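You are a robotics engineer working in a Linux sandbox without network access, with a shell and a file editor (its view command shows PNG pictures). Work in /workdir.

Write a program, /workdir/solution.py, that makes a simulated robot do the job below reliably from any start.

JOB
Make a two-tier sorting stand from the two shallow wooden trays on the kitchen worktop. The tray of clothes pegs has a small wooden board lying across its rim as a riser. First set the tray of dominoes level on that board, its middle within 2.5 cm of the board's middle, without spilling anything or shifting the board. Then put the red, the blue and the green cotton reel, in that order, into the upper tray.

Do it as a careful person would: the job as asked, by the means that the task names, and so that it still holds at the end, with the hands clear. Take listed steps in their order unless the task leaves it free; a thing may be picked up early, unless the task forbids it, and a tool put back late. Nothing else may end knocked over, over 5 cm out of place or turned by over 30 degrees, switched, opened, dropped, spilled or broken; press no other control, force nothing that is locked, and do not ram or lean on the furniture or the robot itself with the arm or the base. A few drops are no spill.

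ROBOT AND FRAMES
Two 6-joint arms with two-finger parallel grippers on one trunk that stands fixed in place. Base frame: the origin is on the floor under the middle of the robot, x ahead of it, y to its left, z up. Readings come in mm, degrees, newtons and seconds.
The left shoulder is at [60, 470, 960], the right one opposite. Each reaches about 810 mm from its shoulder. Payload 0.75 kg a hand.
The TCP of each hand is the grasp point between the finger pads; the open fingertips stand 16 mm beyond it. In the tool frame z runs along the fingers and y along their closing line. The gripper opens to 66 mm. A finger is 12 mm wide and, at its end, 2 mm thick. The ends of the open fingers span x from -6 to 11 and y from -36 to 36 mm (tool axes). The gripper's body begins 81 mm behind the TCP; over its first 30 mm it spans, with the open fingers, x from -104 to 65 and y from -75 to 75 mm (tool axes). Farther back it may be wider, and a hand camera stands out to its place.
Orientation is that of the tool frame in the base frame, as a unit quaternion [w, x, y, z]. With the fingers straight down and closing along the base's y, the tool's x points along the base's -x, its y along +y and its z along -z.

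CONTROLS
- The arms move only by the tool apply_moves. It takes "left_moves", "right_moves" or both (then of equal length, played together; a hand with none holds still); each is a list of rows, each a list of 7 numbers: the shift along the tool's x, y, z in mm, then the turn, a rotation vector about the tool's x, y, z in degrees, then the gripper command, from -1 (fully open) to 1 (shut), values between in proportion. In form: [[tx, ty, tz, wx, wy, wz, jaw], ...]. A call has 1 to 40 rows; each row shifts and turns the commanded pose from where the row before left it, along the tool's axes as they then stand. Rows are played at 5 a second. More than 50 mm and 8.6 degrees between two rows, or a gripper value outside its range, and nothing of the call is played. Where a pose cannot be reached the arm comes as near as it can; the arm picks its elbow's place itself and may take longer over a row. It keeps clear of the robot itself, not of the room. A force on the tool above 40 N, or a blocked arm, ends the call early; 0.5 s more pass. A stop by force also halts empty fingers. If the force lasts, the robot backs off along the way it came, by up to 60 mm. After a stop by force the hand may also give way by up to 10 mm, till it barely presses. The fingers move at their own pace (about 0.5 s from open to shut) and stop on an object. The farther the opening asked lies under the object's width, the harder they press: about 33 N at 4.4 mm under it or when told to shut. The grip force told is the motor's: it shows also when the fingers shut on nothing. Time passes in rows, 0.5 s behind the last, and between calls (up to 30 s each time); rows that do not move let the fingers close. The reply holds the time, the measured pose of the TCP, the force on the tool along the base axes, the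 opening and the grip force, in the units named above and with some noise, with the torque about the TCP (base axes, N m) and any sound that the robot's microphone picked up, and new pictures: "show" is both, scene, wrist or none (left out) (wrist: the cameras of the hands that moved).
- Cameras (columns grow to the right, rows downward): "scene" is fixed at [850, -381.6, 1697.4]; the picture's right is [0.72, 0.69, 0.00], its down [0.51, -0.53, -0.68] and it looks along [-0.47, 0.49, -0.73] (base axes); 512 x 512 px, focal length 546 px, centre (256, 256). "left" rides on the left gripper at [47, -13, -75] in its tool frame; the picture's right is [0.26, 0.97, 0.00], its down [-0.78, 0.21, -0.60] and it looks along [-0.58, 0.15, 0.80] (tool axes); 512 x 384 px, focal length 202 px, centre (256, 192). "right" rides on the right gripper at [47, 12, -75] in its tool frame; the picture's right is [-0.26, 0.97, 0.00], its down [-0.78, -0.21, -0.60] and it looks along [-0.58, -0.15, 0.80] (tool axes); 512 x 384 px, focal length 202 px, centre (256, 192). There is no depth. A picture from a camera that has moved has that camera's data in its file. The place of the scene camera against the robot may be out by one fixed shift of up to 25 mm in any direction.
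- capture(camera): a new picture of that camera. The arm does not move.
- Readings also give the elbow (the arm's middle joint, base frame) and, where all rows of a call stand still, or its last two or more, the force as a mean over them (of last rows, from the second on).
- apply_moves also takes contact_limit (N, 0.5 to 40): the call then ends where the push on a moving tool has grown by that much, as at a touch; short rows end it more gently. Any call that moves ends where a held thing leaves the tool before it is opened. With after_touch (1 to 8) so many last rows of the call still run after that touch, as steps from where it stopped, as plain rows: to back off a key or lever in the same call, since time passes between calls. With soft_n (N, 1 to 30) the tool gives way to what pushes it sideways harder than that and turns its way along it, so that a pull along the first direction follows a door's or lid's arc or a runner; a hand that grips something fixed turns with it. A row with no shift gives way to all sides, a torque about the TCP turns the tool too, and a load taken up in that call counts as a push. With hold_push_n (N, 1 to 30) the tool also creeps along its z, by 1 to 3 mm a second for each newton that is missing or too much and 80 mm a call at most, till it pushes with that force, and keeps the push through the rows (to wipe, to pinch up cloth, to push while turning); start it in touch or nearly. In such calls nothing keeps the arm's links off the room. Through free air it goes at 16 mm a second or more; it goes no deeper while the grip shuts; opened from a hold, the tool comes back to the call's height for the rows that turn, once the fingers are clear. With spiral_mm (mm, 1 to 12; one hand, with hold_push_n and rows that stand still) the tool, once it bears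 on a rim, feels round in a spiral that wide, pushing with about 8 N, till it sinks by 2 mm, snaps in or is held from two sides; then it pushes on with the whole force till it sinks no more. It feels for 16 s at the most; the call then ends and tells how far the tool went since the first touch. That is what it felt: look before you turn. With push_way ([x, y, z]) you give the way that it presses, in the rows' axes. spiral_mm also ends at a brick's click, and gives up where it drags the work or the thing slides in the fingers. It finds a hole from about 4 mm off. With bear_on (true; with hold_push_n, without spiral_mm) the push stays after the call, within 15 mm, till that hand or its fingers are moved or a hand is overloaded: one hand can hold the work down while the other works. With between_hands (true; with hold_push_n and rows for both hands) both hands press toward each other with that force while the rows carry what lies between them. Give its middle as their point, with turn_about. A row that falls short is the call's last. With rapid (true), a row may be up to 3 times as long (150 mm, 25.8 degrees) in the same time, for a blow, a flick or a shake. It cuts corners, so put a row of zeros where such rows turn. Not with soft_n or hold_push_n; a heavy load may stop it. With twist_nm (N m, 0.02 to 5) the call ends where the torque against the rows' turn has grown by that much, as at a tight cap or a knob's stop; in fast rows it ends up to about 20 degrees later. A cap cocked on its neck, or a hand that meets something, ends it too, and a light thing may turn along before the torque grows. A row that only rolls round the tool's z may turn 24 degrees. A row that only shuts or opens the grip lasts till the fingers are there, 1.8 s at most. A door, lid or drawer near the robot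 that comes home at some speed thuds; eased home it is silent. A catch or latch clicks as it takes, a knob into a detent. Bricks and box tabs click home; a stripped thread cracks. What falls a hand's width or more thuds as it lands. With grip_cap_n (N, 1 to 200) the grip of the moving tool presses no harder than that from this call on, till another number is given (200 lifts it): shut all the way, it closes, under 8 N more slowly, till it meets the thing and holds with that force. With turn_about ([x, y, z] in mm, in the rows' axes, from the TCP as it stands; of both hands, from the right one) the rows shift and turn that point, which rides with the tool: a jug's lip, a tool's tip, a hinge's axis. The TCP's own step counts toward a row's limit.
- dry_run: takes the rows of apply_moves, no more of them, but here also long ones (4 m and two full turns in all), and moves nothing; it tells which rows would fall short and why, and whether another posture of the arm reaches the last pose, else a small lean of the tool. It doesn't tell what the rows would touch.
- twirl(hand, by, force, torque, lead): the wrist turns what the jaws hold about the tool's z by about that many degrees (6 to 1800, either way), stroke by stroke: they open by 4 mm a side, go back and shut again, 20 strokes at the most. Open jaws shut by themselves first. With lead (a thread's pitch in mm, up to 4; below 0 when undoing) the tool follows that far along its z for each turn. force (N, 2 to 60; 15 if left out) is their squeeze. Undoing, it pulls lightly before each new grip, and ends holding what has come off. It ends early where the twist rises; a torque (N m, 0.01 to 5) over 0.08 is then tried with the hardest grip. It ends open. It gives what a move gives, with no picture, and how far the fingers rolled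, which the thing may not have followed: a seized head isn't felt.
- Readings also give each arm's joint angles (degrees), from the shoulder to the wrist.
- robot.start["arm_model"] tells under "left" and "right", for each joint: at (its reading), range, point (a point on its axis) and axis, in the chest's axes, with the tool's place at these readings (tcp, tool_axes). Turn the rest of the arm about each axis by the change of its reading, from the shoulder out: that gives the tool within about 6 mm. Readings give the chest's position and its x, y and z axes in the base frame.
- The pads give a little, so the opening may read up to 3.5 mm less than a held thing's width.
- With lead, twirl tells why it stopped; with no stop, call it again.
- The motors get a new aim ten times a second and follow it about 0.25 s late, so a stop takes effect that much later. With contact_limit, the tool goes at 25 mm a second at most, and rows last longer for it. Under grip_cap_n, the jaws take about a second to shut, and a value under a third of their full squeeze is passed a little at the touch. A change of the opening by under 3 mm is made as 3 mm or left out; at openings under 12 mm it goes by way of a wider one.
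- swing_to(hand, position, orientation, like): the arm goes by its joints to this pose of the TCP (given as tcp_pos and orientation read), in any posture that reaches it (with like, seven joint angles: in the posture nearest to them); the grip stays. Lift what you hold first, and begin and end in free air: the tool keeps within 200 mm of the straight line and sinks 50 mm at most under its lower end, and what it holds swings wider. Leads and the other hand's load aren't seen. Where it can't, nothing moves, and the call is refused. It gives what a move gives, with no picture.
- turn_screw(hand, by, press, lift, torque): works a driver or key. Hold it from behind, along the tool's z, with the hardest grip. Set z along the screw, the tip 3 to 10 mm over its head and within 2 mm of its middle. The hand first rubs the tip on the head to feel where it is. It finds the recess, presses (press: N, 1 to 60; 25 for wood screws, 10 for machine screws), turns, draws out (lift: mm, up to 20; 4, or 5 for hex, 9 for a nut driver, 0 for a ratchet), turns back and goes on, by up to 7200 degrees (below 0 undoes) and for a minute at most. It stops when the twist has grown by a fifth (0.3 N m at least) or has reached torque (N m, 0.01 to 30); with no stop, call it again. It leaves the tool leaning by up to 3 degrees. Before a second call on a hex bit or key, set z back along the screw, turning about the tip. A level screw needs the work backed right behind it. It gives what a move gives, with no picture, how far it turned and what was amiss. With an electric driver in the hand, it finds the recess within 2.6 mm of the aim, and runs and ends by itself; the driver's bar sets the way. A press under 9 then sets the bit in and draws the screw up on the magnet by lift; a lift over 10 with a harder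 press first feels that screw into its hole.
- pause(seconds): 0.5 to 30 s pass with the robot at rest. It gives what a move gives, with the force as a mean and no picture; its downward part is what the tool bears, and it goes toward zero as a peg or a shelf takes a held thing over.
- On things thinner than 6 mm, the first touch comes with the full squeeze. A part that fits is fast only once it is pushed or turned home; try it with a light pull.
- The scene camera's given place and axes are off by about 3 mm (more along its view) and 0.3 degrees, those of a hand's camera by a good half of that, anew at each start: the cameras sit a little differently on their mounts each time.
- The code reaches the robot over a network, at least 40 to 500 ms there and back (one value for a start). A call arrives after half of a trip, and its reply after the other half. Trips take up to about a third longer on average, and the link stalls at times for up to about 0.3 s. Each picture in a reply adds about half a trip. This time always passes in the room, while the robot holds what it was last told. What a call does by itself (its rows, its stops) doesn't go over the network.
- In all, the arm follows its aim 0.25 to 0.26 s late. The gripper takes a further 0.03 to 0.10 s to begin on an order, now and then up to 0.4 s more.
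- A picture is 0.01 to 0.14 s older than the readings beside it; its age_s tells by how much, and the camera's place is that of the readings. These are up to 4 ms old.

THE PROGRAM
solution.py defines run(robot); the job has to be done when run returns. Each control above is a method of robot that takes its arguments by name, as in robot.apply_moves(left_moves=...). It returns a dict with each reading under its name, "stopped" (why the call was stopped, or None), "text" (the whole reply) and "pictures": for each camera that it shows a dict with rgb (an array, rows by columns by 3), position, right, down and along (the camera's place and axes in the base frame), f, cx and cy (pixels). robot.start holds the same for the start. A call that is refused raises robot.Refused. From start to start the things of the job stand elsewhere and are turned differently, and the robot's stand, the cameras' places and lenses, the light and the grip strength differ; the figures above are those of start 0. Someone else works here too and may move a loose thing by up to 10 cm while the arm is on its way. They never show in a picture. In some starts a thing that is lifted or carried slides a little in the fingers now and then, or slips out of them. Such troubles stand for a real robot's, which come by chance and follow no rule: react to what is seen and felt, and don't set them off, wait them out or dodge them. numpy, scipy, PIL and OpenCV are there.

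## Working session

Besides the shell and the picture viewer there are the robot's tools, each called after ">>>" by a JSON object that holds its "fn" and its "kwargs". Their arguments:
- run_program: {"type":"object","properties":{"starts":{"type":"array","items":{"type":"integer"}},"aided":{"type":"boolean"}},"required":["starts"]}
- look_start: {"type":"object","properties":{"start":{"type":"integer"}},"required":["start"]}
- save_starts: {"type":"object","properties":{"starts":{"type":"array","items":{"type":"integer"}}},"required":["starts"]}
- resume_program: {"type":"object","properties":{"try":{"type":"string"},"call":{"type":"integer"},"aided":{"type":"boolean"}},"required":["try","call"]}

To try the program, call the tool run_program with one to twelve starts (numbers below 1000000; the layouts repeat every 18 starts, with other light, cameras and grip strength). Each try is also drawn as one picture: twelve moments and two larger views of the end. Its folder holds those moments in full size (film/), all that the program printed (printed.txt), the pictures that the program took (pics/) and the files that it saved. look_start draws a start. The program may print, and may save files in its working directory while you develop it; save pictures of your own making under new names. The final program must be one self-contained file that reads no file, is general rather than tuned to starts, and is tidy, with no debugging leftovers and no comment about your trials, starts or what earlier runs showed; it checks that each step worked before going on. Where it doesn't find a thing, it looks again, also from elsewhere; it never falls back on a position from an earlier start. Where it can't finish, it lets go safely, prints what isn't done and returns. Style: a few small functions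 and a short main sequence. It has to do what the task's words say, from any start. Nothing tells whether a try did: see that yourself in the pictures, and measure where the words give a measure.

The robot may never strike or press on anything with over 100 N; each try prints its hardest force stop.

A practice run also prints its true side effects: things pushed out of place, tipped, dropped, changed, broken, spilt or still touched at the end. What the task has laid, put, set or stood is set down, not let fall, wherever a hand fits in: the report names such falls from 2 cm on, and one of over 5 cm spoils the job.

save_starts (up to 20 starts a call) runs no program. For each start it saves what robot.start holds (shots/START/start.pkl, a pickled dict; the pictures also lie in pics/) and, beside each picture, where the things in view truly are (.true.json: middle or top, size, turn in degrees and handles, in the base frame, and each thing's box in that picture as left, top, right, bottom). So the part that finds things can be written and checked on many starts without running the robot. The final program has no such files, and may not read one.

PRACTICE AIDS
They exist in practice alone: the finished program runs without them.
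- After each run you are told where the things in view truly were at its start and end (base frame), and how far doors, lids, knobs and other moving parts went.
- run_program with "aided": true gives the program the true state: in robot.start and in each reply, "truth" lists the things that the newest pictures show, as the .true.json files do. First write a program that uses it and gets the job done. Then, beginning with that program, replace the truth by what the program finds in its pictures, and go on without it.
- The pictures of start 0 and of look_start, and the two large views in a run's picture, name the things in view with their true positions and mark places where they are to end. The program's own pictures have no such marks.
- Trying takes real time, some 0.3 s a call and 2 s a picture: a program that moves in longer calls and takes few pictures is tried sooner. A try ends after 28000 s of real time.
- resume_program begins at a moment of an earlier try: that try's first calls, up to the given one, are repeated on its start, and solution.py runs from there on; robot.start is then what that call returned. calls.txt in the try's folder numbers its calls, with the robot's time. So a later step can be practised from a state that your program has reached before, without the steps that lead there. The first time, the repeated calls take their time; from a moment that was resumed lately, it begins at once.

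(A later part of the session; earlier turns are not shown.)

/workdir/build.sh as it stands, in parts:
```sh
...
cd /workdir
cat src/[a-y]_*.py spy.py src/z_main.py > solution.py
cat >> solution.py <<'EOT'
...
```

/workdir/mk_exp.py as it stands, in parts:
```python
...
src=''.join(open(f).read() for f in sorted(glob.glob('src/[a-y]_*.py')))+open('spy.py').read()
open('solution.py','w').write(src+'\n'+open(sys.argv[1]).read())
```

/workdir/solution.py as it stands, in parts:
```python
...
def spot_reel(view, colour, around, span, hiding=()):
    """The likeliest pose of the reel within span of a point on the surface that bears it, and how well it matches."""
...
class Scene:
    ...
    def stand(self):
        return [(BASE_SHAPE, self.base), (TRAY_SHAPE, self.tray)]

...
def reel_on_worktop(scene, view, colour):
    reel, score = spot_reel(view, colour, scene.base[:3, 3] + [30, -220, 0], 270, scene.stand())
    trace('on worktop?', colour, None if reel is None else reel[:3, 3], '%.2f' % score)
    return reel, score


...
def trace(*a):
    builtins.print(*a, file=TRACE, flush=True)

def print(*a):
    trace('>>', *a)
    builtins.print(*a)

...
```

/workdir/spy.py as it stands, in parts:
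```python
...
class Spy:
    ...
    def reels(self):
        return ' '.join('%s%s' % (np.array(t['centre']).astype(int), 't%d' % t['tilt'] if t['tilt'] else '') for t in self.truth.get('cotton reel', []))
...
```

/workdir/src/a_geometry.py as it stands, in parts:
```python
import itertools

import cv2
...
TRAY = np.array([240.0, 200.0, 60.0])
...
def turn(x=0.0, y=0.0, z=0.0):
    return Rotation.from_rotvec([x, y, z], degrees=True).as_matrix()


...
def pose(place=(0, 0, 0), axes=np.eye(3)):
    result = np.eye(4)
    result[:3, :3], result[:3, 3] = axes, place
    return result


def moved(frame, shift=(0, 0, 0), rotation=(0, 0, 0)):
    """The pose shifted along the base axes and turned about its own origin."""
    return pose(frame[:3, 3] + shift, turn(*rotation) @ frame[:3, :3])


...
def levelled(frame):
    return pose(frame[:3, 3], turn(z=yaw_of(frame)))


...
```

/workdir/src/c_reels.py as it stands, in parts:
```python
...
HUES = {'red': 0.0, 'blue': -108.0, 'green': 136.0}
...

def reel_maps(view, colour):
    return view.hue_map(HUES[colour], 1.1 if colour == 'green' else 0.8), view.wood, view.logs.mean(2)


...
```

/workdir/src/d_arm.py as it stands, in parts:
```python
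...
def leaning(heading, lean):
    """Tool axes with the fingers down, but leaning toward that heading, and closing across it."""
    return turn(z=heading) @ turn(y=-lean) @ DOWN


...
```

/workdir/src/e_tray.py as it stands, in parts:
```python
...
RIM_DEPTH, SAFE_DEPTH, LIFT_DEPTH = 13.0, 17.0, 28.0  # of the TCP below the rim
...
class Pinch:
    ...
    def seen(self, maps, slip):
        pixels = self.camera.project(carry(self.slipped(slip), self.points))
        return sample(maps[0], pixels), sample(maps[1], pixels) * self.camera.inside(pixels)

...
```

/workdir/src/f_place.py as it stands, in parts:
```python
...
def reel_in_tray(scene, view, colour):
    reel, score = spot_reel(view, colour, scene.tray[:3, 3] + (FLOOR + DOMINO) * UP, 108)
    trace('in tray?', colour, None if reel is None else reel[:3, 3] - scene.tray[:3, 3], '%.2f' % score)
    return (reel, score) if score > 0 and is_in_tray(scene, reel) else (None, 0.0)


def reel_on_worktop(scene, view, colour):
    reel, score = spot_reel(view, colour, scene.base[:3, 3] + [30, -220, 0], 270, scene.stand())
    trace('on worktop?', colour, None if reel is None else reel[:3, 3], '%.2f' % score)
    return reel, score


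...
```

```bash
cd /workdir && for s in 112 124; do echo == $s; awk '/^plan red/{c++} c>=2' runs/024_start$s/trace.txt | grep -v 'fit \|on worktop' | cut -c1-130 | head -24; done; python3 rep.py 024
```

```text
== 112
plan red 7
 #66 106s r [ 391 -181 1115] z [  1  24 -52] F [-14  -9  -8] op 47.6 0  [ 397 -152  924] [ 328 -357  924] [ 336 -197  924]
 #67 107s r [ 400 -180 1006] z [  1  24 -52] F [1 1 6] op 47.6 0  [ 397 -152  924] [ 328 -357  924] [ 336 -197  924]
 #68 capture right 
close red [-3.6 -7.4  0. ] 0.59 
 #69 110s r [ 394 -175  966] z [  1  24 -52] F [2 0 7] op 47.6 0  [ 397 -152  924] [ 328 -357  924] [ 336 -197  924]
 #70 capture right 
close red [-3.5 -5.5  0. ] 0.42 
 #71 112s r [ 392 -156  932] z [  1  23 -52] F [ 0 -1  7] op 47.6 0  [ 397 -152  924] [ 328 -357  924] [ 336 -197  924]
 #72 114s r [ 392 -155  931] z [  1  23 -52] F [-4 -2  3] op 28.1 33  [ 394 -151  924] [ 328 -357  924] [ 336 -197  924]
 #73 115s r [ 392 -180  931] z [  0  23 -52] F [13 10 -1] op 28.1 33  [ 395 -176  924]t1 [ 328 -357  924] [ 336 -197  924]
 #74 116s r [ 392 -187  940] z [  0  23 -52] F [14  9 -4] op 28.1 32  [ 394 -183  934] [ 328 -357  924] [ 336 -197  924]
 #75 capture scene 
follow base [375.8 -11.5 909.2] tray [375.8  -9.6 985.4] [-0.   0.1 -1.1]
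put [18.8 35.6 42. ]
 #76 119s r [ 394 -185 1120] z [  1  23 -52] F [-8 -4 -8] op 28.1 33  [ 393 -181 1113]t1 [ 328 -357  924] [ 336 -197  924]
 #77 121s r [ 384   -3 1122] z [ 16  17 -52] F [-14 -23 -15] op 28.1 33  [ 386   -2 1112]t2 [ 328 -357  924] [ 336 -197  924]
 #78 122s r [ 387    8 1071] z [ 15  16 -53] F [13 20 10] op 28.1 33  [ 389    9 1061]t4 [ 328 -357  924] [ 336 -197  924]
 #79 123s r [ 386    6 1077] z [ 15  17 -53] F [15 24  9] op 28.1 33  [ 388    7 1068]t3 [ 328 -357  924] [ 336 -197  924]
 #80 124s r [ 386    3 1085] z [ 15  18 -52] F [17 24 11] op 28.1 33  [ 389    4 1076]t2 [ 328 -357  924] [ 336 -197  924]
 #81 capture right 
domino [0. 9. 0.] 0.99 cramp 0
slide red 0.71 [ 1.   2.  -0.9]
 #82 126s r [ 387   12 1080] z [ 16  19 -51] F [2 1 3] op 28.1 33  [ 389   13 1070]t1 [ 328 -357  924]
== 124
plan red 11
 #78 126s r [ 376 -193 1114] z [ -3  30 -49] F [-13  -9  -8] op 48.4 0  [ 386 -155  924] [ 342 -255  924] [ 374 -330  924]
 #79 128s r [ 384 -187 1005] z [ -3  31 -48] F [2 1 6] op 48.4 0  [ 386 -155  924] [ 342 -255  924] [ 374 -330  924]
 #80 capture right 
close red [10.8 -2.1  0. ] 0.85 
 #81 130s r [ 393 -176  967] z [ -3  31 -48] F [2 0 7] op 48.4 0  [ 386 -155  924] [ 342 -255  924] [ 374 -330  924]
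 #82 capture right 
close red [ 9.4 -0.7  0. ] 0.59 
 #83 133s r [ 390 -154  935] z [ -4  30 -49] F [ 2 -1  8] op 48.4 0  [ 386 -155  924] [ 342 -255  924] [ 374 -330  924]
 #84 135s r [ 390 -154  935] z [ -3  30 -49] F [-3 -5  6] op 27.7 33  [ 389 -155  924]t1 [ 342 -255  924] [ 374 -330  924]
 #85 136s r [ 389 -172  935] z [ -4  30 -49] F [13 10  0] op 27.7 33  [ 388 -174  924]t2 [ 342 -255  924] [ 374 -330  924]
 #86 137s r [ 389 -181  941] z [ -4  29 -49] F [12  8 -4] op 27.7 33  [ 388 -183  931]t2 [ 342 -255  924] [ 374 -330  924]
 #87 138s r [ 389 -180  946] z [ -4  30 -49] F [10  5 -4] op 27.7 33  [ 388 -181  935]t1 [ 342 -255  924] [ 374 -330  924]
 #88 capture scene 
follow base [381.7 -44.9 908.3] tray [382.2 -47.  984.4] [ 0.  0. -1.]
put [36.9 53.4 42. ]
 #89 142s r [ 394 -176 1118] z [ -3  30 -48] F [ -4  -3 -10] op 27.7 33  [ 395 -179 1106] [ 374 -330  924]
 #90 144s r [ 395   10 1124] z [ 13  28 -49] F [-16 -24 -16] op 27.7 33  [ 398    6 1111]t3 [ 374 -330  924]
 #91 145s r [ 399   20 1086] z [ 12  27 -49] F [6 8 8] op 27.7 33  [ 402   16 1073]t2 [ 374 -330  924]
 #92 capture right 
domino [-18.  -3.   0.] 0.88 cramp 0
slide red 0.79 [ 0.6 -0.4 -1.9]
 #93 147s r [ 388   23 1040] z [ 11  27 -50] F [18 23  7] op 27.7 32  [ 390   19 1027]t3 [ 374 -330  924]
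 #94 148s r [ 386   19 1029] z [ 12  28 -49] F [17 21  5] op 27.7 33  [ 388   15 1015]t2 [ 374 -330  924]
112 L4 off [-1  2] board [0 0] nudged [0 0] maxtilt 3 release -87,0,0,2 depth 31/31/31/31 corr>0.98 slide -0,-1,-2 plans 4 Done. 
124 L16 off [ 0 -2] board [0 0] nudged [0 0] maxtilt 3 release -87,0,0,0 depth 28/28/28/28/28/28/29 corr>0.98 slide -1,-0,-1 plans 4 Done. 
```

```bash
cd /workdir && cat > final.py <<'E'
"""Builds the tidy solution.py from src/."""
import glob,re,ast
s=''.join(open(f).read() for f in sorted(glob.glob('src/*.py')))
s=''.join(l for l in s.splitlines(True) if not l.lstrip().startswith('trace('))
s=s.replace('''    reel, score = spot_reel(view, colour, scene.base[:3, 3] + [30, -220, 0], 270, scene.stand())
    return reel, score
''','''    return spot_reel(view, colour, scene.base[:3, 3] + [30, -220, 0], 270, scene.stand())
''')
assert 'trace' not in s and 'truth' not in s
ast.parse(s)
open('solution.py','w').write(s)
for i,l in enumerate(s.split('\n'),1):
    if len(l)>120: print(i,len(l),l)
names=[n.name for n in ast.walk(ast.parse(s)) if isinstance(n,(ast.FunctionDef,ast.ClassDef))]+[t.id for n in ast.parse(s).body if isinstance(n,ast.Assign) for x in n.targets for t in ast.walk(x) if isinstance(t,ast.Name)]
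print('unused:',[n for n in names if len(re.findall(r'\b%s\b'%n,s))<2], len(s.split('\n')),'lines')
E
python3 final.py; python3 -m pyflakes solution.py 2>&1 | head; grep -n '#' solution.py
```

```text
448 121         path = [moved(self.aim, np.multiply(shift, s), np.multiply(rotation, s)) for s in shares ** 2 * (3 - 2 * shares)]
608 124     return levelled(tray) @ pose(axes=turn(z=90 * quarters)) @ pose([out, along, TRAY[2] - RIM_DEPTH], leaning(heading, 25))
835 123     """The grip at one of these points with most room round the hand, and that room. Aslant on a lying reel it is tight."""
910 123         best = max(best, reel_on_worktop(scene, view, colour), reel_in_tray(scene, view, colour), key=lambda seen: seen[1])
1064 121     undone = ['the domino tray is not on the board'] + [f'the {colour} reel is not in the upper tray' for colour in HUES]
unused: ['run'] 1071 lines
python3.13: No module named pyflakes
8:# Lengths are in mm and angles in degrees. A pose is a 4 x 4 matrix; the origin of a thing is the middle of its foot.
19:# ---------------------------------------------------------------- geometry
103:# A shape is a list of solid boxes and an array of edge points.
123:# ---------------------------------------------------------------- pictures
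126:# How far a pose may be out, as x, y, z and the turns about them: in the scene camera and in that of a hand.
278:# ---------------------------------------------------------------- reels in pictures
282:# A reel's origin is its middle, and its z is its axis. It stands, or lies in one of twelve directions.
320:    lying = abs(axis[:, 2]) < 0.7  # then its flanges are in shade, and its colour has to match all the better
355:# ---------------------------------------------------------------- arms
507:# ---------------------------------------------------------------- the scene
594:# ---------------------------------------------------------------- the domino tray
597:RIM_DEPTH, SAFE_DEPTH, LIFT_DEPTH = 13.0, 17.0, 28.0  # of the TCP below the rim
598:WALL_OPENING, WALL_RELEASE, WALL_FIT = 58.0, 24.0, 13.0  # deep down, wide fingers would shove the dominoes
600:DROOP = 200.0  # degrees that the pinched tray hangs down, times the squeeze in N
788:# ---------------------------------------------------------------- room for the hand
877:# ---------------------------------------------------------------- the reels
1035:# ---------------------------------------------------------------- the job
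```

```bash
cd /workdir && python3 - <<'E'
def sub(p,a,b):
    s=open(p).read(); assert s.count(a)==1,(p,a); open(p,'w').write(s.replace(a,b))
sub('src/a_geometry.py','import itertools\n','''"""Sets the tray of dominoes on the riser board, then puts the red, blue and green reel into it.

The trays are found by fitting their outlines to the pictures, the reels by their colour and shape. The left hand
carries the tray by a wall, the right hand the reels. Each step is checked by sight and tried again if need be.
"""
import itertools
''')
sub('src/d_arm.py','''        path = [moved(self.aim, np.multiply(shift, s), np.multiply(rotation, s)) for s in shares ** 2 * (3 - 2 * shares)]
''','''        eased = shares ** 2 * (3 - 2 * shares)
        path = [moved(self.aim, np.multiply(shift, share), np.multiply(rotation, share)) for share in eased]
''')
sub('src/e_tray.py','''    return levelled(tray) @ pose(axes=turn(z=90 * quarters)) @ pose([out, along, TRAY[2] - RIM_DEPTH], leaning(heading, 25))
''','''    grip = pose([out, along, TRAY[2] - RIM_DEPTH], leaning(heading, 25))
    return levelled(tray) @ pose(axes=turn(z=90 * quarters)) @ grip
''')
sub('src/f_place.py','''"""The grip at one of these points with most room round the hand, and that room. Aslant on a lying reel it is tight."""''',
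 '''"""The most room round the hand at one of these points, and that grip. One aslant on a lying reel is tight."""''')
sub('src/f_place.py','''        best = max(best, reel_on_worktop(scene, view, colour), reel_in_tray(scene, view, colour), key=lambda seen: seen[1])
''','''        sightings = best, reel_on_worktop(scene, view, colour), reel_in_tray(scene, view, colour)
        best = max(sightings, key=lambda sighting: sighting[1])
''')
sub('src/z_main.py','''    undone = ['the domino tray is not on the board'] + [f'the {colour} reel is not in the upper tray' for colour in HUES]
''','''    undone = ['the domino tray is not on the board']
    undone += [f'the {colour} reel is not in the upper tray' for colour in HUES]
''')
sub('src/c_reels.py','''def reel_maps(view, colour):
''','''def reel_maps(view, colour):
    """Where the picture shows that thread and wood, and how light it is. Green varies most with what it mirrors."""
''')
E
python3 final.py
```

```text
unused: ['run'] 1081 lines
```

>>> {"fn": "run_program", "kwargs": {"starts": [2000,2001,2002,2003,2004,2005,2006,2007,2008,2009,2010,2011]}}

```text
start 2000: the program ran to its end; ended at 193 s after 118 calls; force stops 0; side effects: none; picture: runs/025_start2000/film.png
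truly, at the start (base frame, mm): domino box middle [351.0, 332.0, 935.0], turned -90.0 degrees; bare bread board middle [370.0, -30.0, 973.0], turned -90.0 degrees; cotton reel middle [354.0, -253.0, 924.0], turned 77.0 degrees; cotton reel middle [436.0, -293.0, 924.0], turned 167.0 degrees; cotton reel middle [365.0, -175.0, 924.0], turned -49.0 degrees; clothes peg middle [264.0, -73.0, 916.0], turned -86.0 degrees; clothes peg middle [290.0, -75.0, 916.0], turned -86.0 degrees; clothes peg middle [319.0, -75.0, 916.0], turned -94.0 degrees; clothes peg middle [264.0, 12.0, 916.0], turned -95.0 degrees; clothes peg middle [292.0, 12.0, 916.0], turned -85.0 degrees; clothes peg middle [319.0, 13.0, 916.0], turned -96.0 degrees; peg box middle [370.0, -30.0, 935.0], turned -90.0 degrees; clothes peg middle [430.0, -72.0, 916.0], turned -94.0 degrees; clothes peg middle [434.0, 13.0, 916.0], turned -92.0 degrees; 1-4 domino middle [294.0, 276.0, 914.0], turned -90.0 degrees; 0-4 domino middle [260.0, 277.0, 914.0], turned -90.0 degrees
truly, at the end (base frame, mm): domino box middle [370.0, -29.0, 1011.0], turned -91.0 degrees; bare bread board middle [370.0, -30.0, 973.0], turned -90.0 degrees; cotton reel middle [389.0, 17.0, 1013.0], turned 81.0 degrees; cotton reel middle [418.0, -43.0, 1013.0], turned -168.0 degrees; cotton reel middle [349.0, -21.0, 1013.0], turned -54.0 degrees; batter jug middle [578.0, 672.0, 965.0], turned 20.0 degrees; water jug middle [587.0, 404.0, 985.0], turned -10.0 degrees; enamel bowl middle [635.0, -660.0, 945.0], turned 180.0 degrees
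truly, parts that move: kitchen scale tare button slides from 0 (shut) to 2 (open) mm: -0 at the start, -0 to -0 on the way, -0 at the end
Done.

start 2001: the program ran to its end; ended at 174 s after 119 calls; force stops 0; side effects: none; picture: runs/025_start2001/film.png
truly, at the start (base frame, mm): domino box middle [356.0, 290.0, 935.0], turned -90.0 degrees; bare bread board middle [370.0, -30.0, 973.0], turned -90.0 degrees; cotton reel middle [421.0, -305.0, 924.0], turned 73.0 degrees; cotton reel middle [408.0, -217.0, 924.0], turned 57.0 degrees; cotton reel middle [340.0, -236.0, 924.0], turned 65.0 degrees; clothes peg middle [264.0, 12.0, 916.0], turned -95.0 degrees; clothes peg middle [292.0, 12.0, 916.0], turned -85.0 degrees; clothes peg middle [319.0, 13.0, 916.0], turned -96.0 degrees; clothes peg middle [319.0, -75.0, 916.0], turned -94.0 degrees; clothes peg middle [290.0, -75.0, 916.0], turned -86.0 degrees; clothes peg middle [264.0, -73.0, 916.0], turned -86.0 degrees; 0-4 domino middle [265.0, 235.0, 914.0], turned -90.0 degrees; 1-4 domino middle [299.0, 234.0, 914.0], turned -90.0 degrees; 2-5 domino middle [335.0, 233.0, 914.0], turned -90.0 degrees; peg box middle [370.0, -30.0, 935.0], turned -90.0 degrees; 4-4 domino middle [371.0, 234.0, 914.0], turned -90.0 degrees
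truly, at the end (base frame, mm): domino box middle [369.0, -31.0, 1011.0], turned -91.0 degrees; bare bread board middle [370.0, -30.0, 973.0], turned -90.0 degrees; cotton reel middle [417.0, 13.0, 1013.0], turned 101.0 degrees; cotton reel middle [350.0, 23.0, 1013.0], turned 82.0 degrees; cotton reel middle [384.0, -31.0, 1013.0], turned 86.0 degrees; water jug middle [587.0, 404.0, 985.0], turned -10.0 degrees; enamel bowl middle [635.0, -660.0, 945.0], turned 180.0 degrees
truly, parts that move: kitchen scale tare button slides from 0 (shut) to 2 (open) mm: -0 at the start, -0 to -0 on the way, -0 at the end
Done.

start 2002: the program ran to its end; ended at 170 s after 121 calls; force stops 0; side effects: none; picture: runs/025_start2002/film.png
truly, at the start (base frame, mm): domino box middle [359.0, 340.0, 935.0], turned -90.0 degrees; bare bread board middle [370.0, -30.0, 973.0], turned -90.0 degrees; cotton reel middle [501.0, -182.0, 924.0], turned -32.0 degrees; cotton reel middle [328.0, -357.0, 924.0], turned 62.0 degrees; cotton reel middle [336.0, -197.0, 924.0], turned -94.0 degrees; clothes peg middle [264.0, -73.0, 916.0], turned -86.0 degrees; clothes peg middle [290.0, -75.0, 916.0], turned -86.0 degrees; clothes peg middle [319.0, -75.0, 916.0], turned -94.0 degrees; clothes peg middle [264.0, 12.0, 916.0], turned -95.0 degrees; clothes peg middle [292.0, 12.0, 916.0], turned -85.0 degrees; clothes peg middle [319.0, 13.0, 916.0], turned -96.0 degrees; peg box middle [370.0, -30.0, 935.0], turned -90.0 degrees; 0-4 domino middle [268.0, 285.0, 914.0], turned -90.0 degrees; 1-4 domino middle [302.0, 284.0, 914.0], turned -90.0 degrees; clothes peg middle [430.0, -72.0, 916.0], turned -94.0 degrees; 2-5 domino middle [338.0, 283.0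, 914.0], turned -90.0 degrees
truly, at the end (base frame, mm): domino box middle [368.0, -34.0, 1011.0], turned -91.0 degrees; bare bread board middle [370.0, -30.0, 973.0], turned -90.0 degrees; cotton reel middle [390.0, 14.0, 1013.0], turned -38.0 degrees; cotton reel middle [417.0, -51.0, 1013.0], turned 91.0 degrees; cotton reel middle [348.0, -22.0, 1013.0], turned -66.0 degrees; batter jug middle [578.0, 672.0, 965.0], turned 20.0 degrees; mug middle [571.0, -424.0, 948.0], turned -170.0 degrees; water jug middle [587.0, 404.0, 985.0], turned -10.0 degrees; enamel bowl middle [635.0, -660.0, 945.0], turned 180.0 degrees
truly, parts that move: kitchen scale tare button slides from 0 (shut) to 2 (open) mm: -0 at the start, -0 to -0 on the way, -0 at the end
Done.

start 2003: the program ran to its end; ended at 168 s after 118 calls; force stops 0; side effects: none; picture: runs/025_start2003/film.png
truly, at the start (base frame, mm): domino box middle [336.0, 312.0, 935.0], turned -90.0 degrees; bare bread board middle [370.0, -80.0, 973.0], turned -90.0 degrees; cotton reel middle [388.0, -351.0, 924.0], turned -166.0 degrees; cotton reel middle [462.0, -220.0, 924.0], turned -25.0 degrees; cotton reel middle [400.0, -268.0, 924.0], turned -72.0 degrees; clothes peg middle [290.0, -125.0, 916.0], turned -86.0 degrees; clothes peg middle [264.0, -123.0, 916.0], turned -86.0 degrees; clothes peg middle [319.0, -125.0, 916.0], turned -94.0 degrees; peg box middle [370.0, -80.0, 935.0], turned -90.0 degrees; 1-4 domino middle [279.0, 256.0, 914.0], turned -90.0 degrees; clothes peg middle [264.0, -38.0, 916.0], turned -95.0 degrees; clothes peg middle [292.0, -38.0, 916.0], turned -85.0 degrees; 0-4 domino middle [245.0, 257.0, 914.0], turned -90.0 degrees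; 2-5 domino middle [315.0, 255.0, 914.0], turned -90.0 degrees; clothes peg middle [319.0, -37.0, 916.0], turned -96.0 degrees; 4-4 domino middle [351.0, 256.0, 914.0], turned -90.0 degrees
truly, at the end (base frame, mm): domino box middle [370.0, -79.0, 1011.0], turned -90.0 degrees; bare bread board middle [370.0, -80.0, 973.0], turned -90.0 degrees; cotton reel middle [416.0, -29.0, 1013.0], turned -123.0 degrees; cotton reel middle [350.0, -24.0, 1013.0], turned -55.0 degrees; cotton reel middle [415.0, -86.0, 1013.0], turned -55.0 degrees; batter jug middle [578.0, 622.0, 965.0], turned 20.0 degrees; mug middle [571.0, -474.0, 948.0], turned -170.0 degrees; teaspoon middle [560.0, -350.0, 909.0], turned -170.0 degrees; water jug middle [587.0, 354.0, 985.0], turned -10.0 degrees
truly, parts that move: kitchen scale tare button slides from 0 (shut) to 2 (open) mm: -0 at the start, -0 to -0 on the way, -0 at the end; Nutmeg drawer slides from 0 (shut) to 101 (open) mm: 0 at the start, 0 to 0 on the way, 0 at the end
Done.

start 2004: the program ran to its end; ended at 168 s after 126 calls; force stops 0; side effects: none; picture: runs/025_start2004/film.png
truly, at the start (base frame, mm): domino box middle [358.0, 264.0, 935.0], turned -90.0 degrees; bare bread board middle [370.0, 20.0, 973.0], turned -90.0 degrees; cotton reel middle [453.0, -271.0, 924.0], turned -175.0 degrees; cotton reel middle [491.0, -119.0, 924.0], turned -29.0 degrees; cotton reel middle [260.0, -185.0, 924.0], turned -29.0 degrees; clothes peg middle [264.0, 62.0, 916.0], turned -95.0 degrees; 0-4 domino middle [267.0, 209.0, 914.0], turned -90.0 degrees; clothes peg middle [292.0, 62.0, 916.0], turned -85.0 degrees; clothes peg middle [264.0, -23.0, 916.0], turned -86.0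 degrees; 1-4 domino middle [301.0, 208.0, 914.0], turned -90.0 degrees; clothes peg middle [290.0, -25.0, 916.0], turned -86.0 degrees; clothes peg middle [319.0, 63.0, 916.0], turned -96.0 degrees; clothes peg middle [319.0, -25.0, 916.0], turned -94.0 degrees; 2-5 domino middle [337.0, 207.0, 914.0], turned -90.0 degrees; 0-2 domino middle [267.0, 265.0, 914.0], turned -90.0 degrees; 4-4 domino middle [373.0, 208.0, 914.0], turned -90.0 degrees
truly, at the end (base frame, mm): domino box middle [371.0, 22.0, 1011.0], turned -91.0 degrees; bare bread board middle [370.0, 20.0, 973.0], turned -90.0 degrees; cotton reel middle [353.0, 27.0, 1013.0], turned -145.0 degrees; cotton reel middle [388.0, -25.0, 1013.0], turned -23.0 degrees; cotton reel middle [319.0, 76.0, 1013.0], turned 9.0 degrees; water jug middle [587.0, 454.0, 985.0], turned -10.0 degrees; batter jug middle [578.0, 722.0, 965.0], turned 20.0 degrees; enamel bowl middle [635.0, -610.0, 945.0], turned 180.0 degrees; mug middle [571.0, -374.0, 948.0], turned -170.0 degrees
truly, parts that move: kitchen scale tare button slides from 0 (shut) to 2 (open) mm: -0 at the start, -0 to -0 on the way, -0 at the end; Cumin drawer slides from 0 (shut) to 101 (open) mm: 0 at the start, 0 to 0 on the way, 0 at the end; Pepper drawer slides from 0 (shut) to 101 (open) mm: 0 at the start, 0 to 0 on the way, 0 at the end
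Done.

start 2005: the program ran to its end; ended at 160 s after 120 calls; force stops 0; side effects: none; picture: runs/025_start2005/film.png
truly, at the start (base frame, mm): domino box middle [349.0, 184.0, 935.0], turned -90.0 degrees; bare bread board middle [370.0, -30.0, 973.0], turned -90.0 degrees; cotton reel middle [409.0, -175.0, 924.0], turned 168.0 degrees; cotton reel middle [332.0, -273.0, 924.0], turned 76.0 degrees; cotton reel middle [463.0, -193.0, 924.0], turned 107.0 degrees; 1-4 domino middle [292.0, 128.0, 914.0], turned -90.0 degrees; 0-4 domino middle [258.0, 129.0, 914.0], turned -90.0 degrees; 2-5 domino middle [328.0, 127.0, 914.0], turned -90.0 degrees; clothes peg middle [264.0, 12.0, 916.0], turned -95.0 degrees; clothes peg middle [292.0, 12.0, 916.0], turned -85.0 degrees; clothes peg middle [319.0, 13.0, 916.0], turned -96.0 degrees; 4-4 domino middle [364.0, 128.0, 914.0], turned -90.0 degrees; 1-2 domino middle [294.0, 184.0, 914.0], turned -90.0 degrees; 0-2 domino middle [258.0, 185.0, 914.0], turned -90.0 degrees; 2-3 domino middle [329.0, 183.0, 914.0], turned -90.0 degrees; 0-0 domino middle [400.0, 128.0, 914.0], turned -90.0 degrees
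truly, at the end (base frame, mm): domino box middle [368.0, -28.0, 1011.0], turned -91.0 degrees; bare bread board middle [370.0, -30.0, 973.0], turned -90.0 degrees; cotton reel middle [420.0, 22.0, 1013.0], turned -168.0 degrees; cotton reel middle [351.0, 27.0, 1013.0], turned 91.0 degrees; cotton reel middle [415.0, -34.0, 1013.0], turned 118.0 degrees; batter jug middle [578.0, 672.0, 965.0], turned 20.0 degrees; mug middle [571.0, -424.0, 948.0], turned -170.0 degrees; water jug middle [587.0, 404.0, 985.0], turned -10.0 degrees; enamel bowl middle [635.0, -660.0, 945.0], turned 180.0 degrees
truly, parts that move: kitchen scale tare button slides from 0 (shut) to 2 (open) mm: -0 at the start, -0 to -0 on the way, -0 at the end
Done.

start 2006: the program ran to its end; ended at 217 s after 170 calls; force stops 0; side effects: none; picture: runs/025_start2006/film.png
truly, at the start (base frame, mm): domino box middle [345.0, 393.0, 935.0], turned -90.0 degrees; bare bread board middle [370.0, 20.0, 973.0], turned -90.0 degrees; cotton reel middle [444.0, -171.0, 924.0], turned -65.0 degrees; cotton reel middle [398.0, -299.0, 924.0], turned -129.0 degrees; cotton reel middle [499.0, -158.0, 924.0], turned -140.0 degrees; clothes peg middle [264.0, -23.0, 916.0], turned -86.0 degrees; clothes peg middle [290.0, -25.0, 916.0], turned -86.0 degrees; clothes peg middle [319.0, -25.0, 916.0], turned -94.0 degrees; clothes peg middle [319.0, 63.0, 916.0], turned -96.0 degrees; clothes peg middle [292.0, 62.0, 916.0], turned -85.0 degrees; clothes peg middle [264.0, 62.0, 916.0], turned -95.0 degrees; peg box middle [370.0, 20.0, 935.0], turned -90.0 degrees; 2-5 domino middle [324.0, 336.0, 914.0], turned -90.0 degrees; 1-4 domino middle [288.0, 337.0, 914.0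], turned -90.0 degrees; 0-4 domino middle [254.0, 338.0, 914.0], turned -90.0 degrees; 4-4 domino middle [360.0, 337.0, 914.0], turned -90.0 degrees
truly, at the end (base frame, mm): domino box middle [367.0, 18.0, 1011.0], turned -92.0 degrees; bare bread board middle [370.0, 20.0, 973.0], turned -90.0 degrees; cotton reel middle [383.0, 16.0, 1013.0], turned -58.0 degrees; cotton reel middle [317.0, 73.0, 1013.0], turned -94.0 degrees; cotton reel middle [315.0, 12.0, 1013.0], turned -137.0 degrees; water jug middle [587.0, 454.0, 985.0], turned -10.0 degrees; batter jug middle [578.0, 722.0, 965.0], turned 20.0 degrees; enamel bowl middle [635.0, -610.0, 945.0], turned 180.0 degrees; mug middle [571.0, -374.0, 948.0], turned -170.0 degrees
truly, parts that move: kitchen scale tare button slides from 0 (shut) to 2 (open) mm: -0 at the start, -0 to -0 on the way, -0 at the end
Done.

start 2007: the program ran to its end; ended at 189 s after 129 calls; force stops 0; side effects: none; picture: runs/025_start2007/film.png
truly, at the start (base frame, mm): domino box middle [399.0, 206.0, 935.0], turned -90.0 degrees; bare bread board middle [370.0, -30.0, 973.0], turned -90.0 degrees; cotton reel middle [416.0, -179.0, 924.0], turned 162.0 degrees; cotton reel middle [454.0, -273.0, 924.0], turned -127.0 degrees; cotton reel middle [365.0, -200.0, 924.0], turned -20.0 degrees; clothes peg middle [290.0, -75.0, 916.0], turned -86.0 degrees; clothes peg middle [264.0, -73.0, 916.0], turned -86.0 degrees; peg box middle [370.0, -30.0, 935.0], turned -90.0 degrees; clothes peg middle [430.0, -71.0, 916.0], turned -94.0 degrees; clothes peg middle [462.0, -71.0, 916.0], turned -88.0 degrees; clothes peg middle [292.0, 12.0, 916.0], turned -85.0 degrees; 0-0 domino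 middle [308.0, 261.0, 914.0], turned -90.0 degrees; 0-6 domino middle [344.0, 262.0, 914.0], turned -90.0 degrees; 1-6 domino middle [378.0, 262.0, 914.0], turned -90.0 degrees; clothes peg middle [434.0, 13.0, 916.0], turned -92.0 degrees; 3-3 domino middle [414.0, 261.0, 914.0], turned -90.0 degrees
truly, at the end (base frame, mm): domino box middle [369.0, -31.0, 1011.0], turned -92.0 degrees; bare bread board middle [370.0, -30.0, 973.0], turned -90.0 degrees; cotton reel middle [384.0, 9.0, 1013.0], turned 135.0 degrees; cotton reel middle [416.0, -57.0, 1013.0], turned -104.0 degrees; cotton reel middle [346.0, -27.0, 1013.0], turned -7.0 degrees; batter jug middle [578.0, 672.0, 965.0], turned 20.0 degrees; water jug middle [586.0, 404.0, 985.0], turned -10.0 degrees; enamel bowl middle [635.0, -660.0, 945.0], turned 180.0 degrees
truly, parts that move: kitchen scale tare button slides from 0 (shut) to 2 (open) mm: -0 at the start, -0 to -0 on the way, -0 at the end
Done.

start 2008: the program ran to its end; ended at 226 s after 152 calls; force stops 0; side effects: none; picture: runs/025_start2008/film.png
truly, at the start (base frame, mm): domino box middle [334.0, 373.0, 935.0], turned -90.0 degrees; bare bread board middle [370.0, -30.0, 973.0], turned -90.0 degrees; cotton reel middle [443.0, -241.0, 924.0], turned 125.0 degrees; cotton reel middle [400.0, -366.0, 924.0], turned -106.0 degrees; cotton reel middle [288.0, -311.0, 924.0], turned 132.0 degrees; clothes peg middle [264.0, 12.0, 916.0], turned -95.0 degrees; clothes peg middle [292.0, 12.0, 916.0], turned -85.0 degrees; clothes peg middle [319.0, 13.0, 916.0], turned -96.0 degrees; peg box middle [370.0, -30.0, 935.0], turned -90.0 degrees; clothes peg middle [264.0, -73.0, 916.0],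 turned -86.0 degrees; clothes peg middle [290.0, -75.0, 916.0], turned -86.0 degrees; clothes peg middle [434.0, 13.0, 916.0], turned -92.0 degrees; clothes peg middle [319.0, -75.0, 916.0], turned -94.0 degrees; 1-4 domino middle [277.0, 317.0, 914.0], turned -90.0 degrees; 0-4 domino middle [243.0, 318.0, 914.0], turned -90.0 degrees; 2-5 domino middle [313.0, 316.0, 914.0], turned -90.0 degrees
truly, at the end (base frame, mm): domino box middle [370.0, -32.0, 1011.0], turned -90.0 degrees; bare bread board middle [370.0, -31.0, 973.0], turned -90.0 degrees; cotton reel middle [387.0, 20.0, 1013.0], turned 154.0 degrees; cotton reel middle [389.0, -38.0, 1013.0], turned -60.0 degrees; cotton reel middle [325.0, 15.0, 1013.0], turned 150.0 degrees; batter jug middle [578.0, 672.0, 965.0], turned 20.0 degrees; water jug middle [586.0, 404.0, 985.0], turned -10.0 degrees; mug middle [571.0, -423.0, 948.0], turned -170.0 degrees; enamel bowl middle [635.0, -660.0, 945.0], turned 180.0 degrees
truly, parts that move: kitchen scale tare button slides from 0 (shut) to 2 (open) mm: -0 at the start, -0 to -0 on the way, -0 at the end
Done.

start 2009: the program ran to its end; ended at 236 s after 145 calls; force stops 0; side effects: none; picture: runs/025_start2009/film.png
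truly, at the start (base frame, mm): domino box middle [511.0, 268.0, 935.0], turned -90.0 degrees; bare bread board middle [420.0, 20.0, 973.0], turned -90.0 degrees; cotton reel middle [417.0, -125.0, 924.0], turned 70.0 degrees; cotton reel middle [452.0, -311.0, 924.0], turned -40.0 degrees; cotton reel middle [430.0, -249.0, 924.0], turned 112.0 degrees; clothes peg middle [314.0, 62.0, 916.0], turned -95.0 degrees; clothes peg middle [342.0, 62.0, 916.0], turned -85.0 degrees; clothes peg middle [314.0, -23.0, 916.0], turned -86.0 degrees; clothes peg middle [369.0, 63.0, 916.0], turned -96.0 degrees; clothes peg middle [340.0, -25.0, 916.0], turned -86.0 degrees; clothes peg middle [369.0, -25.0, 916.0], turned -94.0 degrees; peg box middle [420.0, 20.0, 935.0], turned -90.0 degrees; 0-4 domino middle [420.0, 213.0, 914.0], turned -90.0 degrees; 1-4 domino middle [454.0, 212.0, 914.0], turned -90.0 degrees; clothes peg middle [484.0, 63.0, 916.0], turned -92.0 degrees; 0-2 domino middle [420.0, 269.0, 914.0], turned -90.0 degrees
truly, at the end (base frame, mm): domino box middle [420.0, 20.0, 1011.0], turned -91.0 degrees; bare bread board middle [420.0, 20.0, 973.0], turned -90.0 degrees; cotton reel middle [399.0, 7.0, 1013.0], turned 65.0 degrees; cotton reel middle [466.0, -23.0, 1013.0], turned 7.0 degrees; cotton reel middle [402.0, 57.0, 1013.0], turned 146.0 degrees; water jug middle [636.0, 454.0, 985.0], turned -10.0 degrees
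truly, parts that move: kitchen scale tare button slides from 0 (shut) to 2 (open) mm: -0 at the start, -0 to -0 on the way, -0 at the end
Done.

start 2010: the program ran to its end; ended at 178 s after 131 calls; force stops 0; side effects: none; picture: runs/025_start2010/film.png
truly, at the start (base frame, mm): domino box middle [343.0, 163.0, 935.0], turned -90.0 degrees; bare bread board middle [370.0, -80.0, 973.0], turned -90.0 degrees; cotton reel middle [481.0, -233.0, 924.0], turned -77.0 degrees; cotton reel middle [365.0, -358.0, 924.0], turned 48.0 degrees; cotton reel middle [388.0, -292.0, 924.0], turned -127.0 degrees; clothes peg middle [290.0, -125.0, 916.0], turned -86.0 degrees; clothes peg middle [264.0, -123.0, 916.0], turned -86.0 degrees; peg box middle [370.0, -80.0, 935.0], turned -90.0 degrees; clothes peg middle [430.0, -122.0, 916.0], turned -94.0 degrees; clothes peg middle [292.0, -38.0, 916.0], turned -85.0 degrees; clothes peg middle [264.0, -38.0, 916.0], turned -95.0 degrees; clothes peg middle [319.0, -37.0, 916.0], turned -96.0 degrees; clothes peg middle [462.0, -121.0, 916.0], turned -88.0 degrees; clothes peg middle [434.0, -37.0, 916.0], turned -92.0 degrees; clothes peg middle [462.0, -38.0, 916.0], turned -85.0 degrees; 0-6 domino middle [288.0, 219.0, 914.0], turned -90.0 degrees
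truly, at the end (base frame, mm): domino box middle [367.0, -89.0, 1011.0], turned -86.0 degrees; bare bread board middle [370.0, -80.0, 973.0], turned -90.0 degrees; cotton reel middle [410.0, -40.0, 1013.0], turned -89.0 degrees; cotton reel middle [343.0, -34.0, 1013.0], turned 89.0 degrees; cotton reel middle [415.0, -99.0, 1013.0], turned -110.0 degrees; mug middle [571.0, -474.0, 948.0], turned -170.0 degrees; teaspoon middle [560.0, -350.0, 909.0], turned -170.0 degrees; water jug middle [587.0, 354.0, 985.0], turned -10.0 degrees
truly, parts that move: kitchen scale tare button slides from 0 (shut) to 2 (open) mm: -0 at the start, -0 to -0 on the way, -0 at the end; Nutmeg drawer slides from 0 (shut) to 101 (open) mm: 0 at the start, 0 to 0 on the way, 0 at the end; Cloves drawer slides from 0 (shut) to 101 (open) mm: 0 at the start, 0 to 0 on the way, 0 at the end; Fennel drawer slides from 0 (shut) to 101 (open) mm: 0 at the start, 0 to 0 on the way, 0 at the end
Done.

start 2011: the program ran to its end; ended at 169 s after 126 calls; force stops 0; side effects: none; picture: runs/025_start2011/film.png
truly, at the start (base frame, mm): domino box middle [345.0, 312.0, 935.0], turned -90.0 degrees; bare bread board middle [370.0, -30.0, 973.0], turned -90.0 degrees; cotton reel middle [354.0, -206.0, 924.0], turned -37.0 degrees; cotton reel middle [440.0, -342.0, 924.0], turned 34.0 degrees; cotton reel middle [435.0, -267.0, 924.0], turned -18.0 degrees; clothes peg middle [292.0, 12.0, 916.0], turned -85.0 degrees; clothes peg middle [264.0, 12.0, 916.0], turned -95.0 degrees; clothes peg middle [319.0, 13.0, 916.0], turned -96.0 degrees; clothes peg middle [290.0, -75.0, 916.0], turned -86.0 degrees; clothes peg middle [264.0, -73.0, 916.0],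 turned -86.0 degrees; peg box middle [370.0, -30.0, 935.0], turned -90.0 degrees; clothes peg middle [430.0, -71.0, 916.0], turned -94.0 degrees; clothes peg middle [434.0, 13.0, 916.0], turned -92.0 degrees; 1-4 domino middle [288.0, 256.0, 914.0], turned -90.0 degrees; 0-4 domino middle [254.0, 257.0, 914.0], turned -90.0 degrees; 2-5 domino middle [324.0, 255.0, 914.0], turned -90.0 degrees
truly, at the end (base frame, mm): domino box middle [369.0, -29.0, 1011.0], turned -91.0 degrees; bare bread board middle [370.0, -30.0, 973.0], turned -90.0 degrees; cotton reel middle [387.0, 25.0, 1013.0], turned -20.0 degrees; cotton reel middle [421.0, -29.0, 1013.0], turned 74.0 degrees; cotton reel middle [351.0, -18.0, 1013.0], turned -4.0 degrees; batter jug middle [578.0, 672.0, 965.0], turned 20.0 degrees; mug middle [571.0, -423.0, 948.0], turned -170.0 degrees; water jug middle [586.0, 404.0, 985.0], turned -10.0 degrees; enamel bowl middle [635.0, -660.0, 945.0], turned 180.0 degrees
truly, parts that move: kitchen scale tare button slides from 0 (shut) to 2 (open) mm: -0 at the start, -0 to -0 on the way, -0 at the end
Done.
```

View /workdir/runs/025_start2010/film.png

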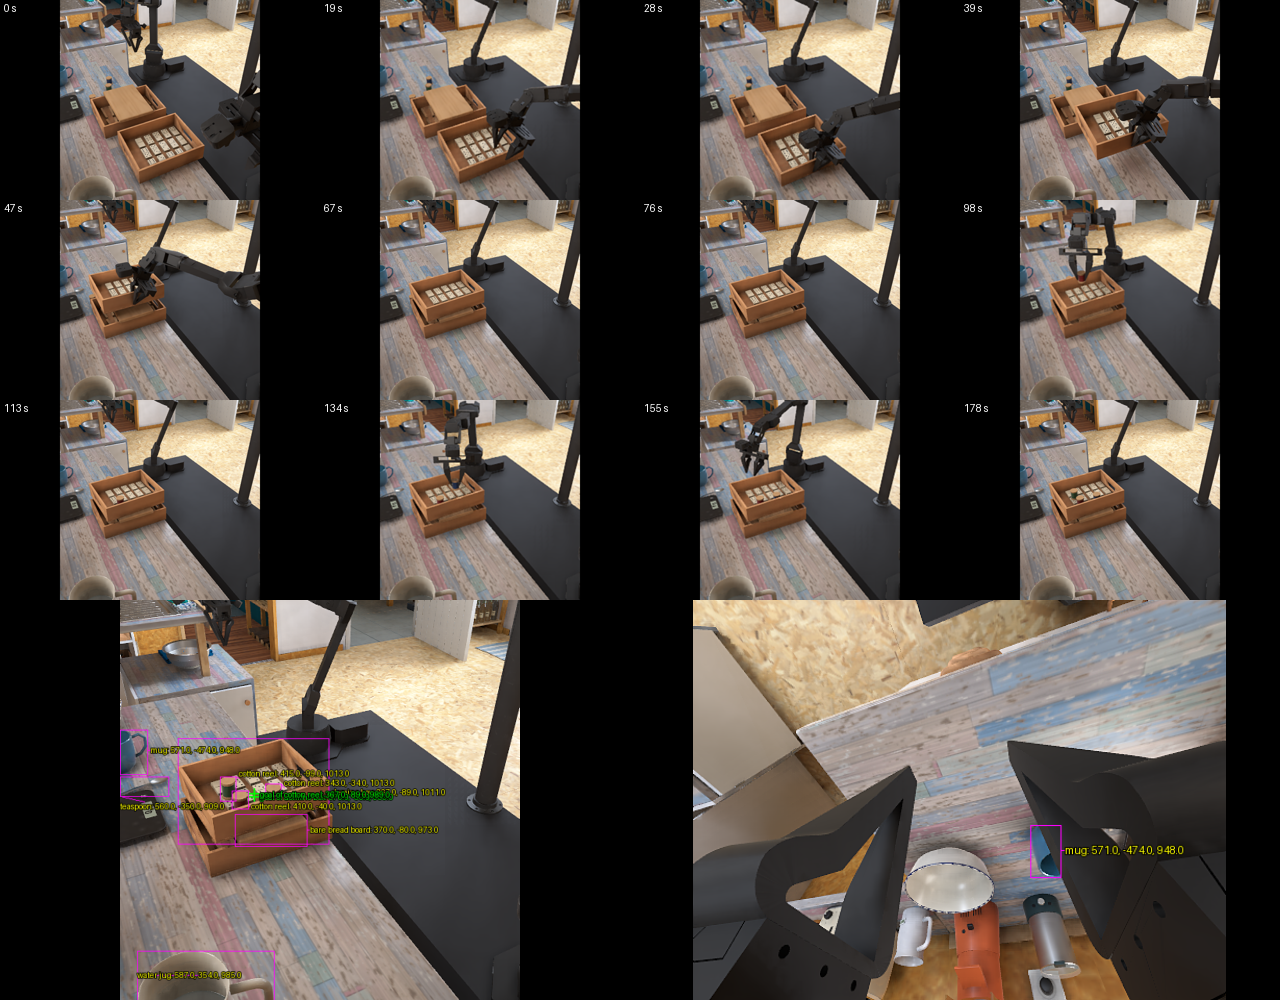

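```bash
cd /workdir && python3 final.py && cmp solution.py runs/025_start2010/solution.py && echo same; ls runs/025_start2006 runs/025_start2006/film; cut -c1-110 runs/025_start2006/calls.txt | sed -n 1,8p; for s in 2006 2008 2010; do echo $s $(ls runs/025_start$s/pics | grep png | sed 's/.png//; s/^[0-9]*_//' | cut -c1 | tr -d '\n'); done
```

```text
unused: ['run'] 1081 lines
same
runs/025_start2006:
calls.txt
film
film.png
pics
printed.txt
solution.py

runs/025_start2006/film:
00_0s.png
01_19s.png
02_35s.png
03_52s.png
04_66s.png
05_77s.png
06_89s.png
07_110s.png
08_129s.png
09_160s.png
10_189s.png
11_217s.png
1 2.2 s swing_to
2 4.6 s swing_to
3 4.7 s capture
4 15.7 s apply_moves
5 15.7 s capture
6 15.9 s capture
7 17.6 s apply_moves
8 19.0 s apply_moves
2006 lrssslssslllslslslssssslllllslsllsssrrrsrrsrrrrsrrrrsrrs
2008 lrssslssslllslslsssrrrsrrrrsrrrrsrrsssslllllss
2010 lrssslssslllslslslsssrsrrrsrrsrrrsrrsrrrsrrs
```

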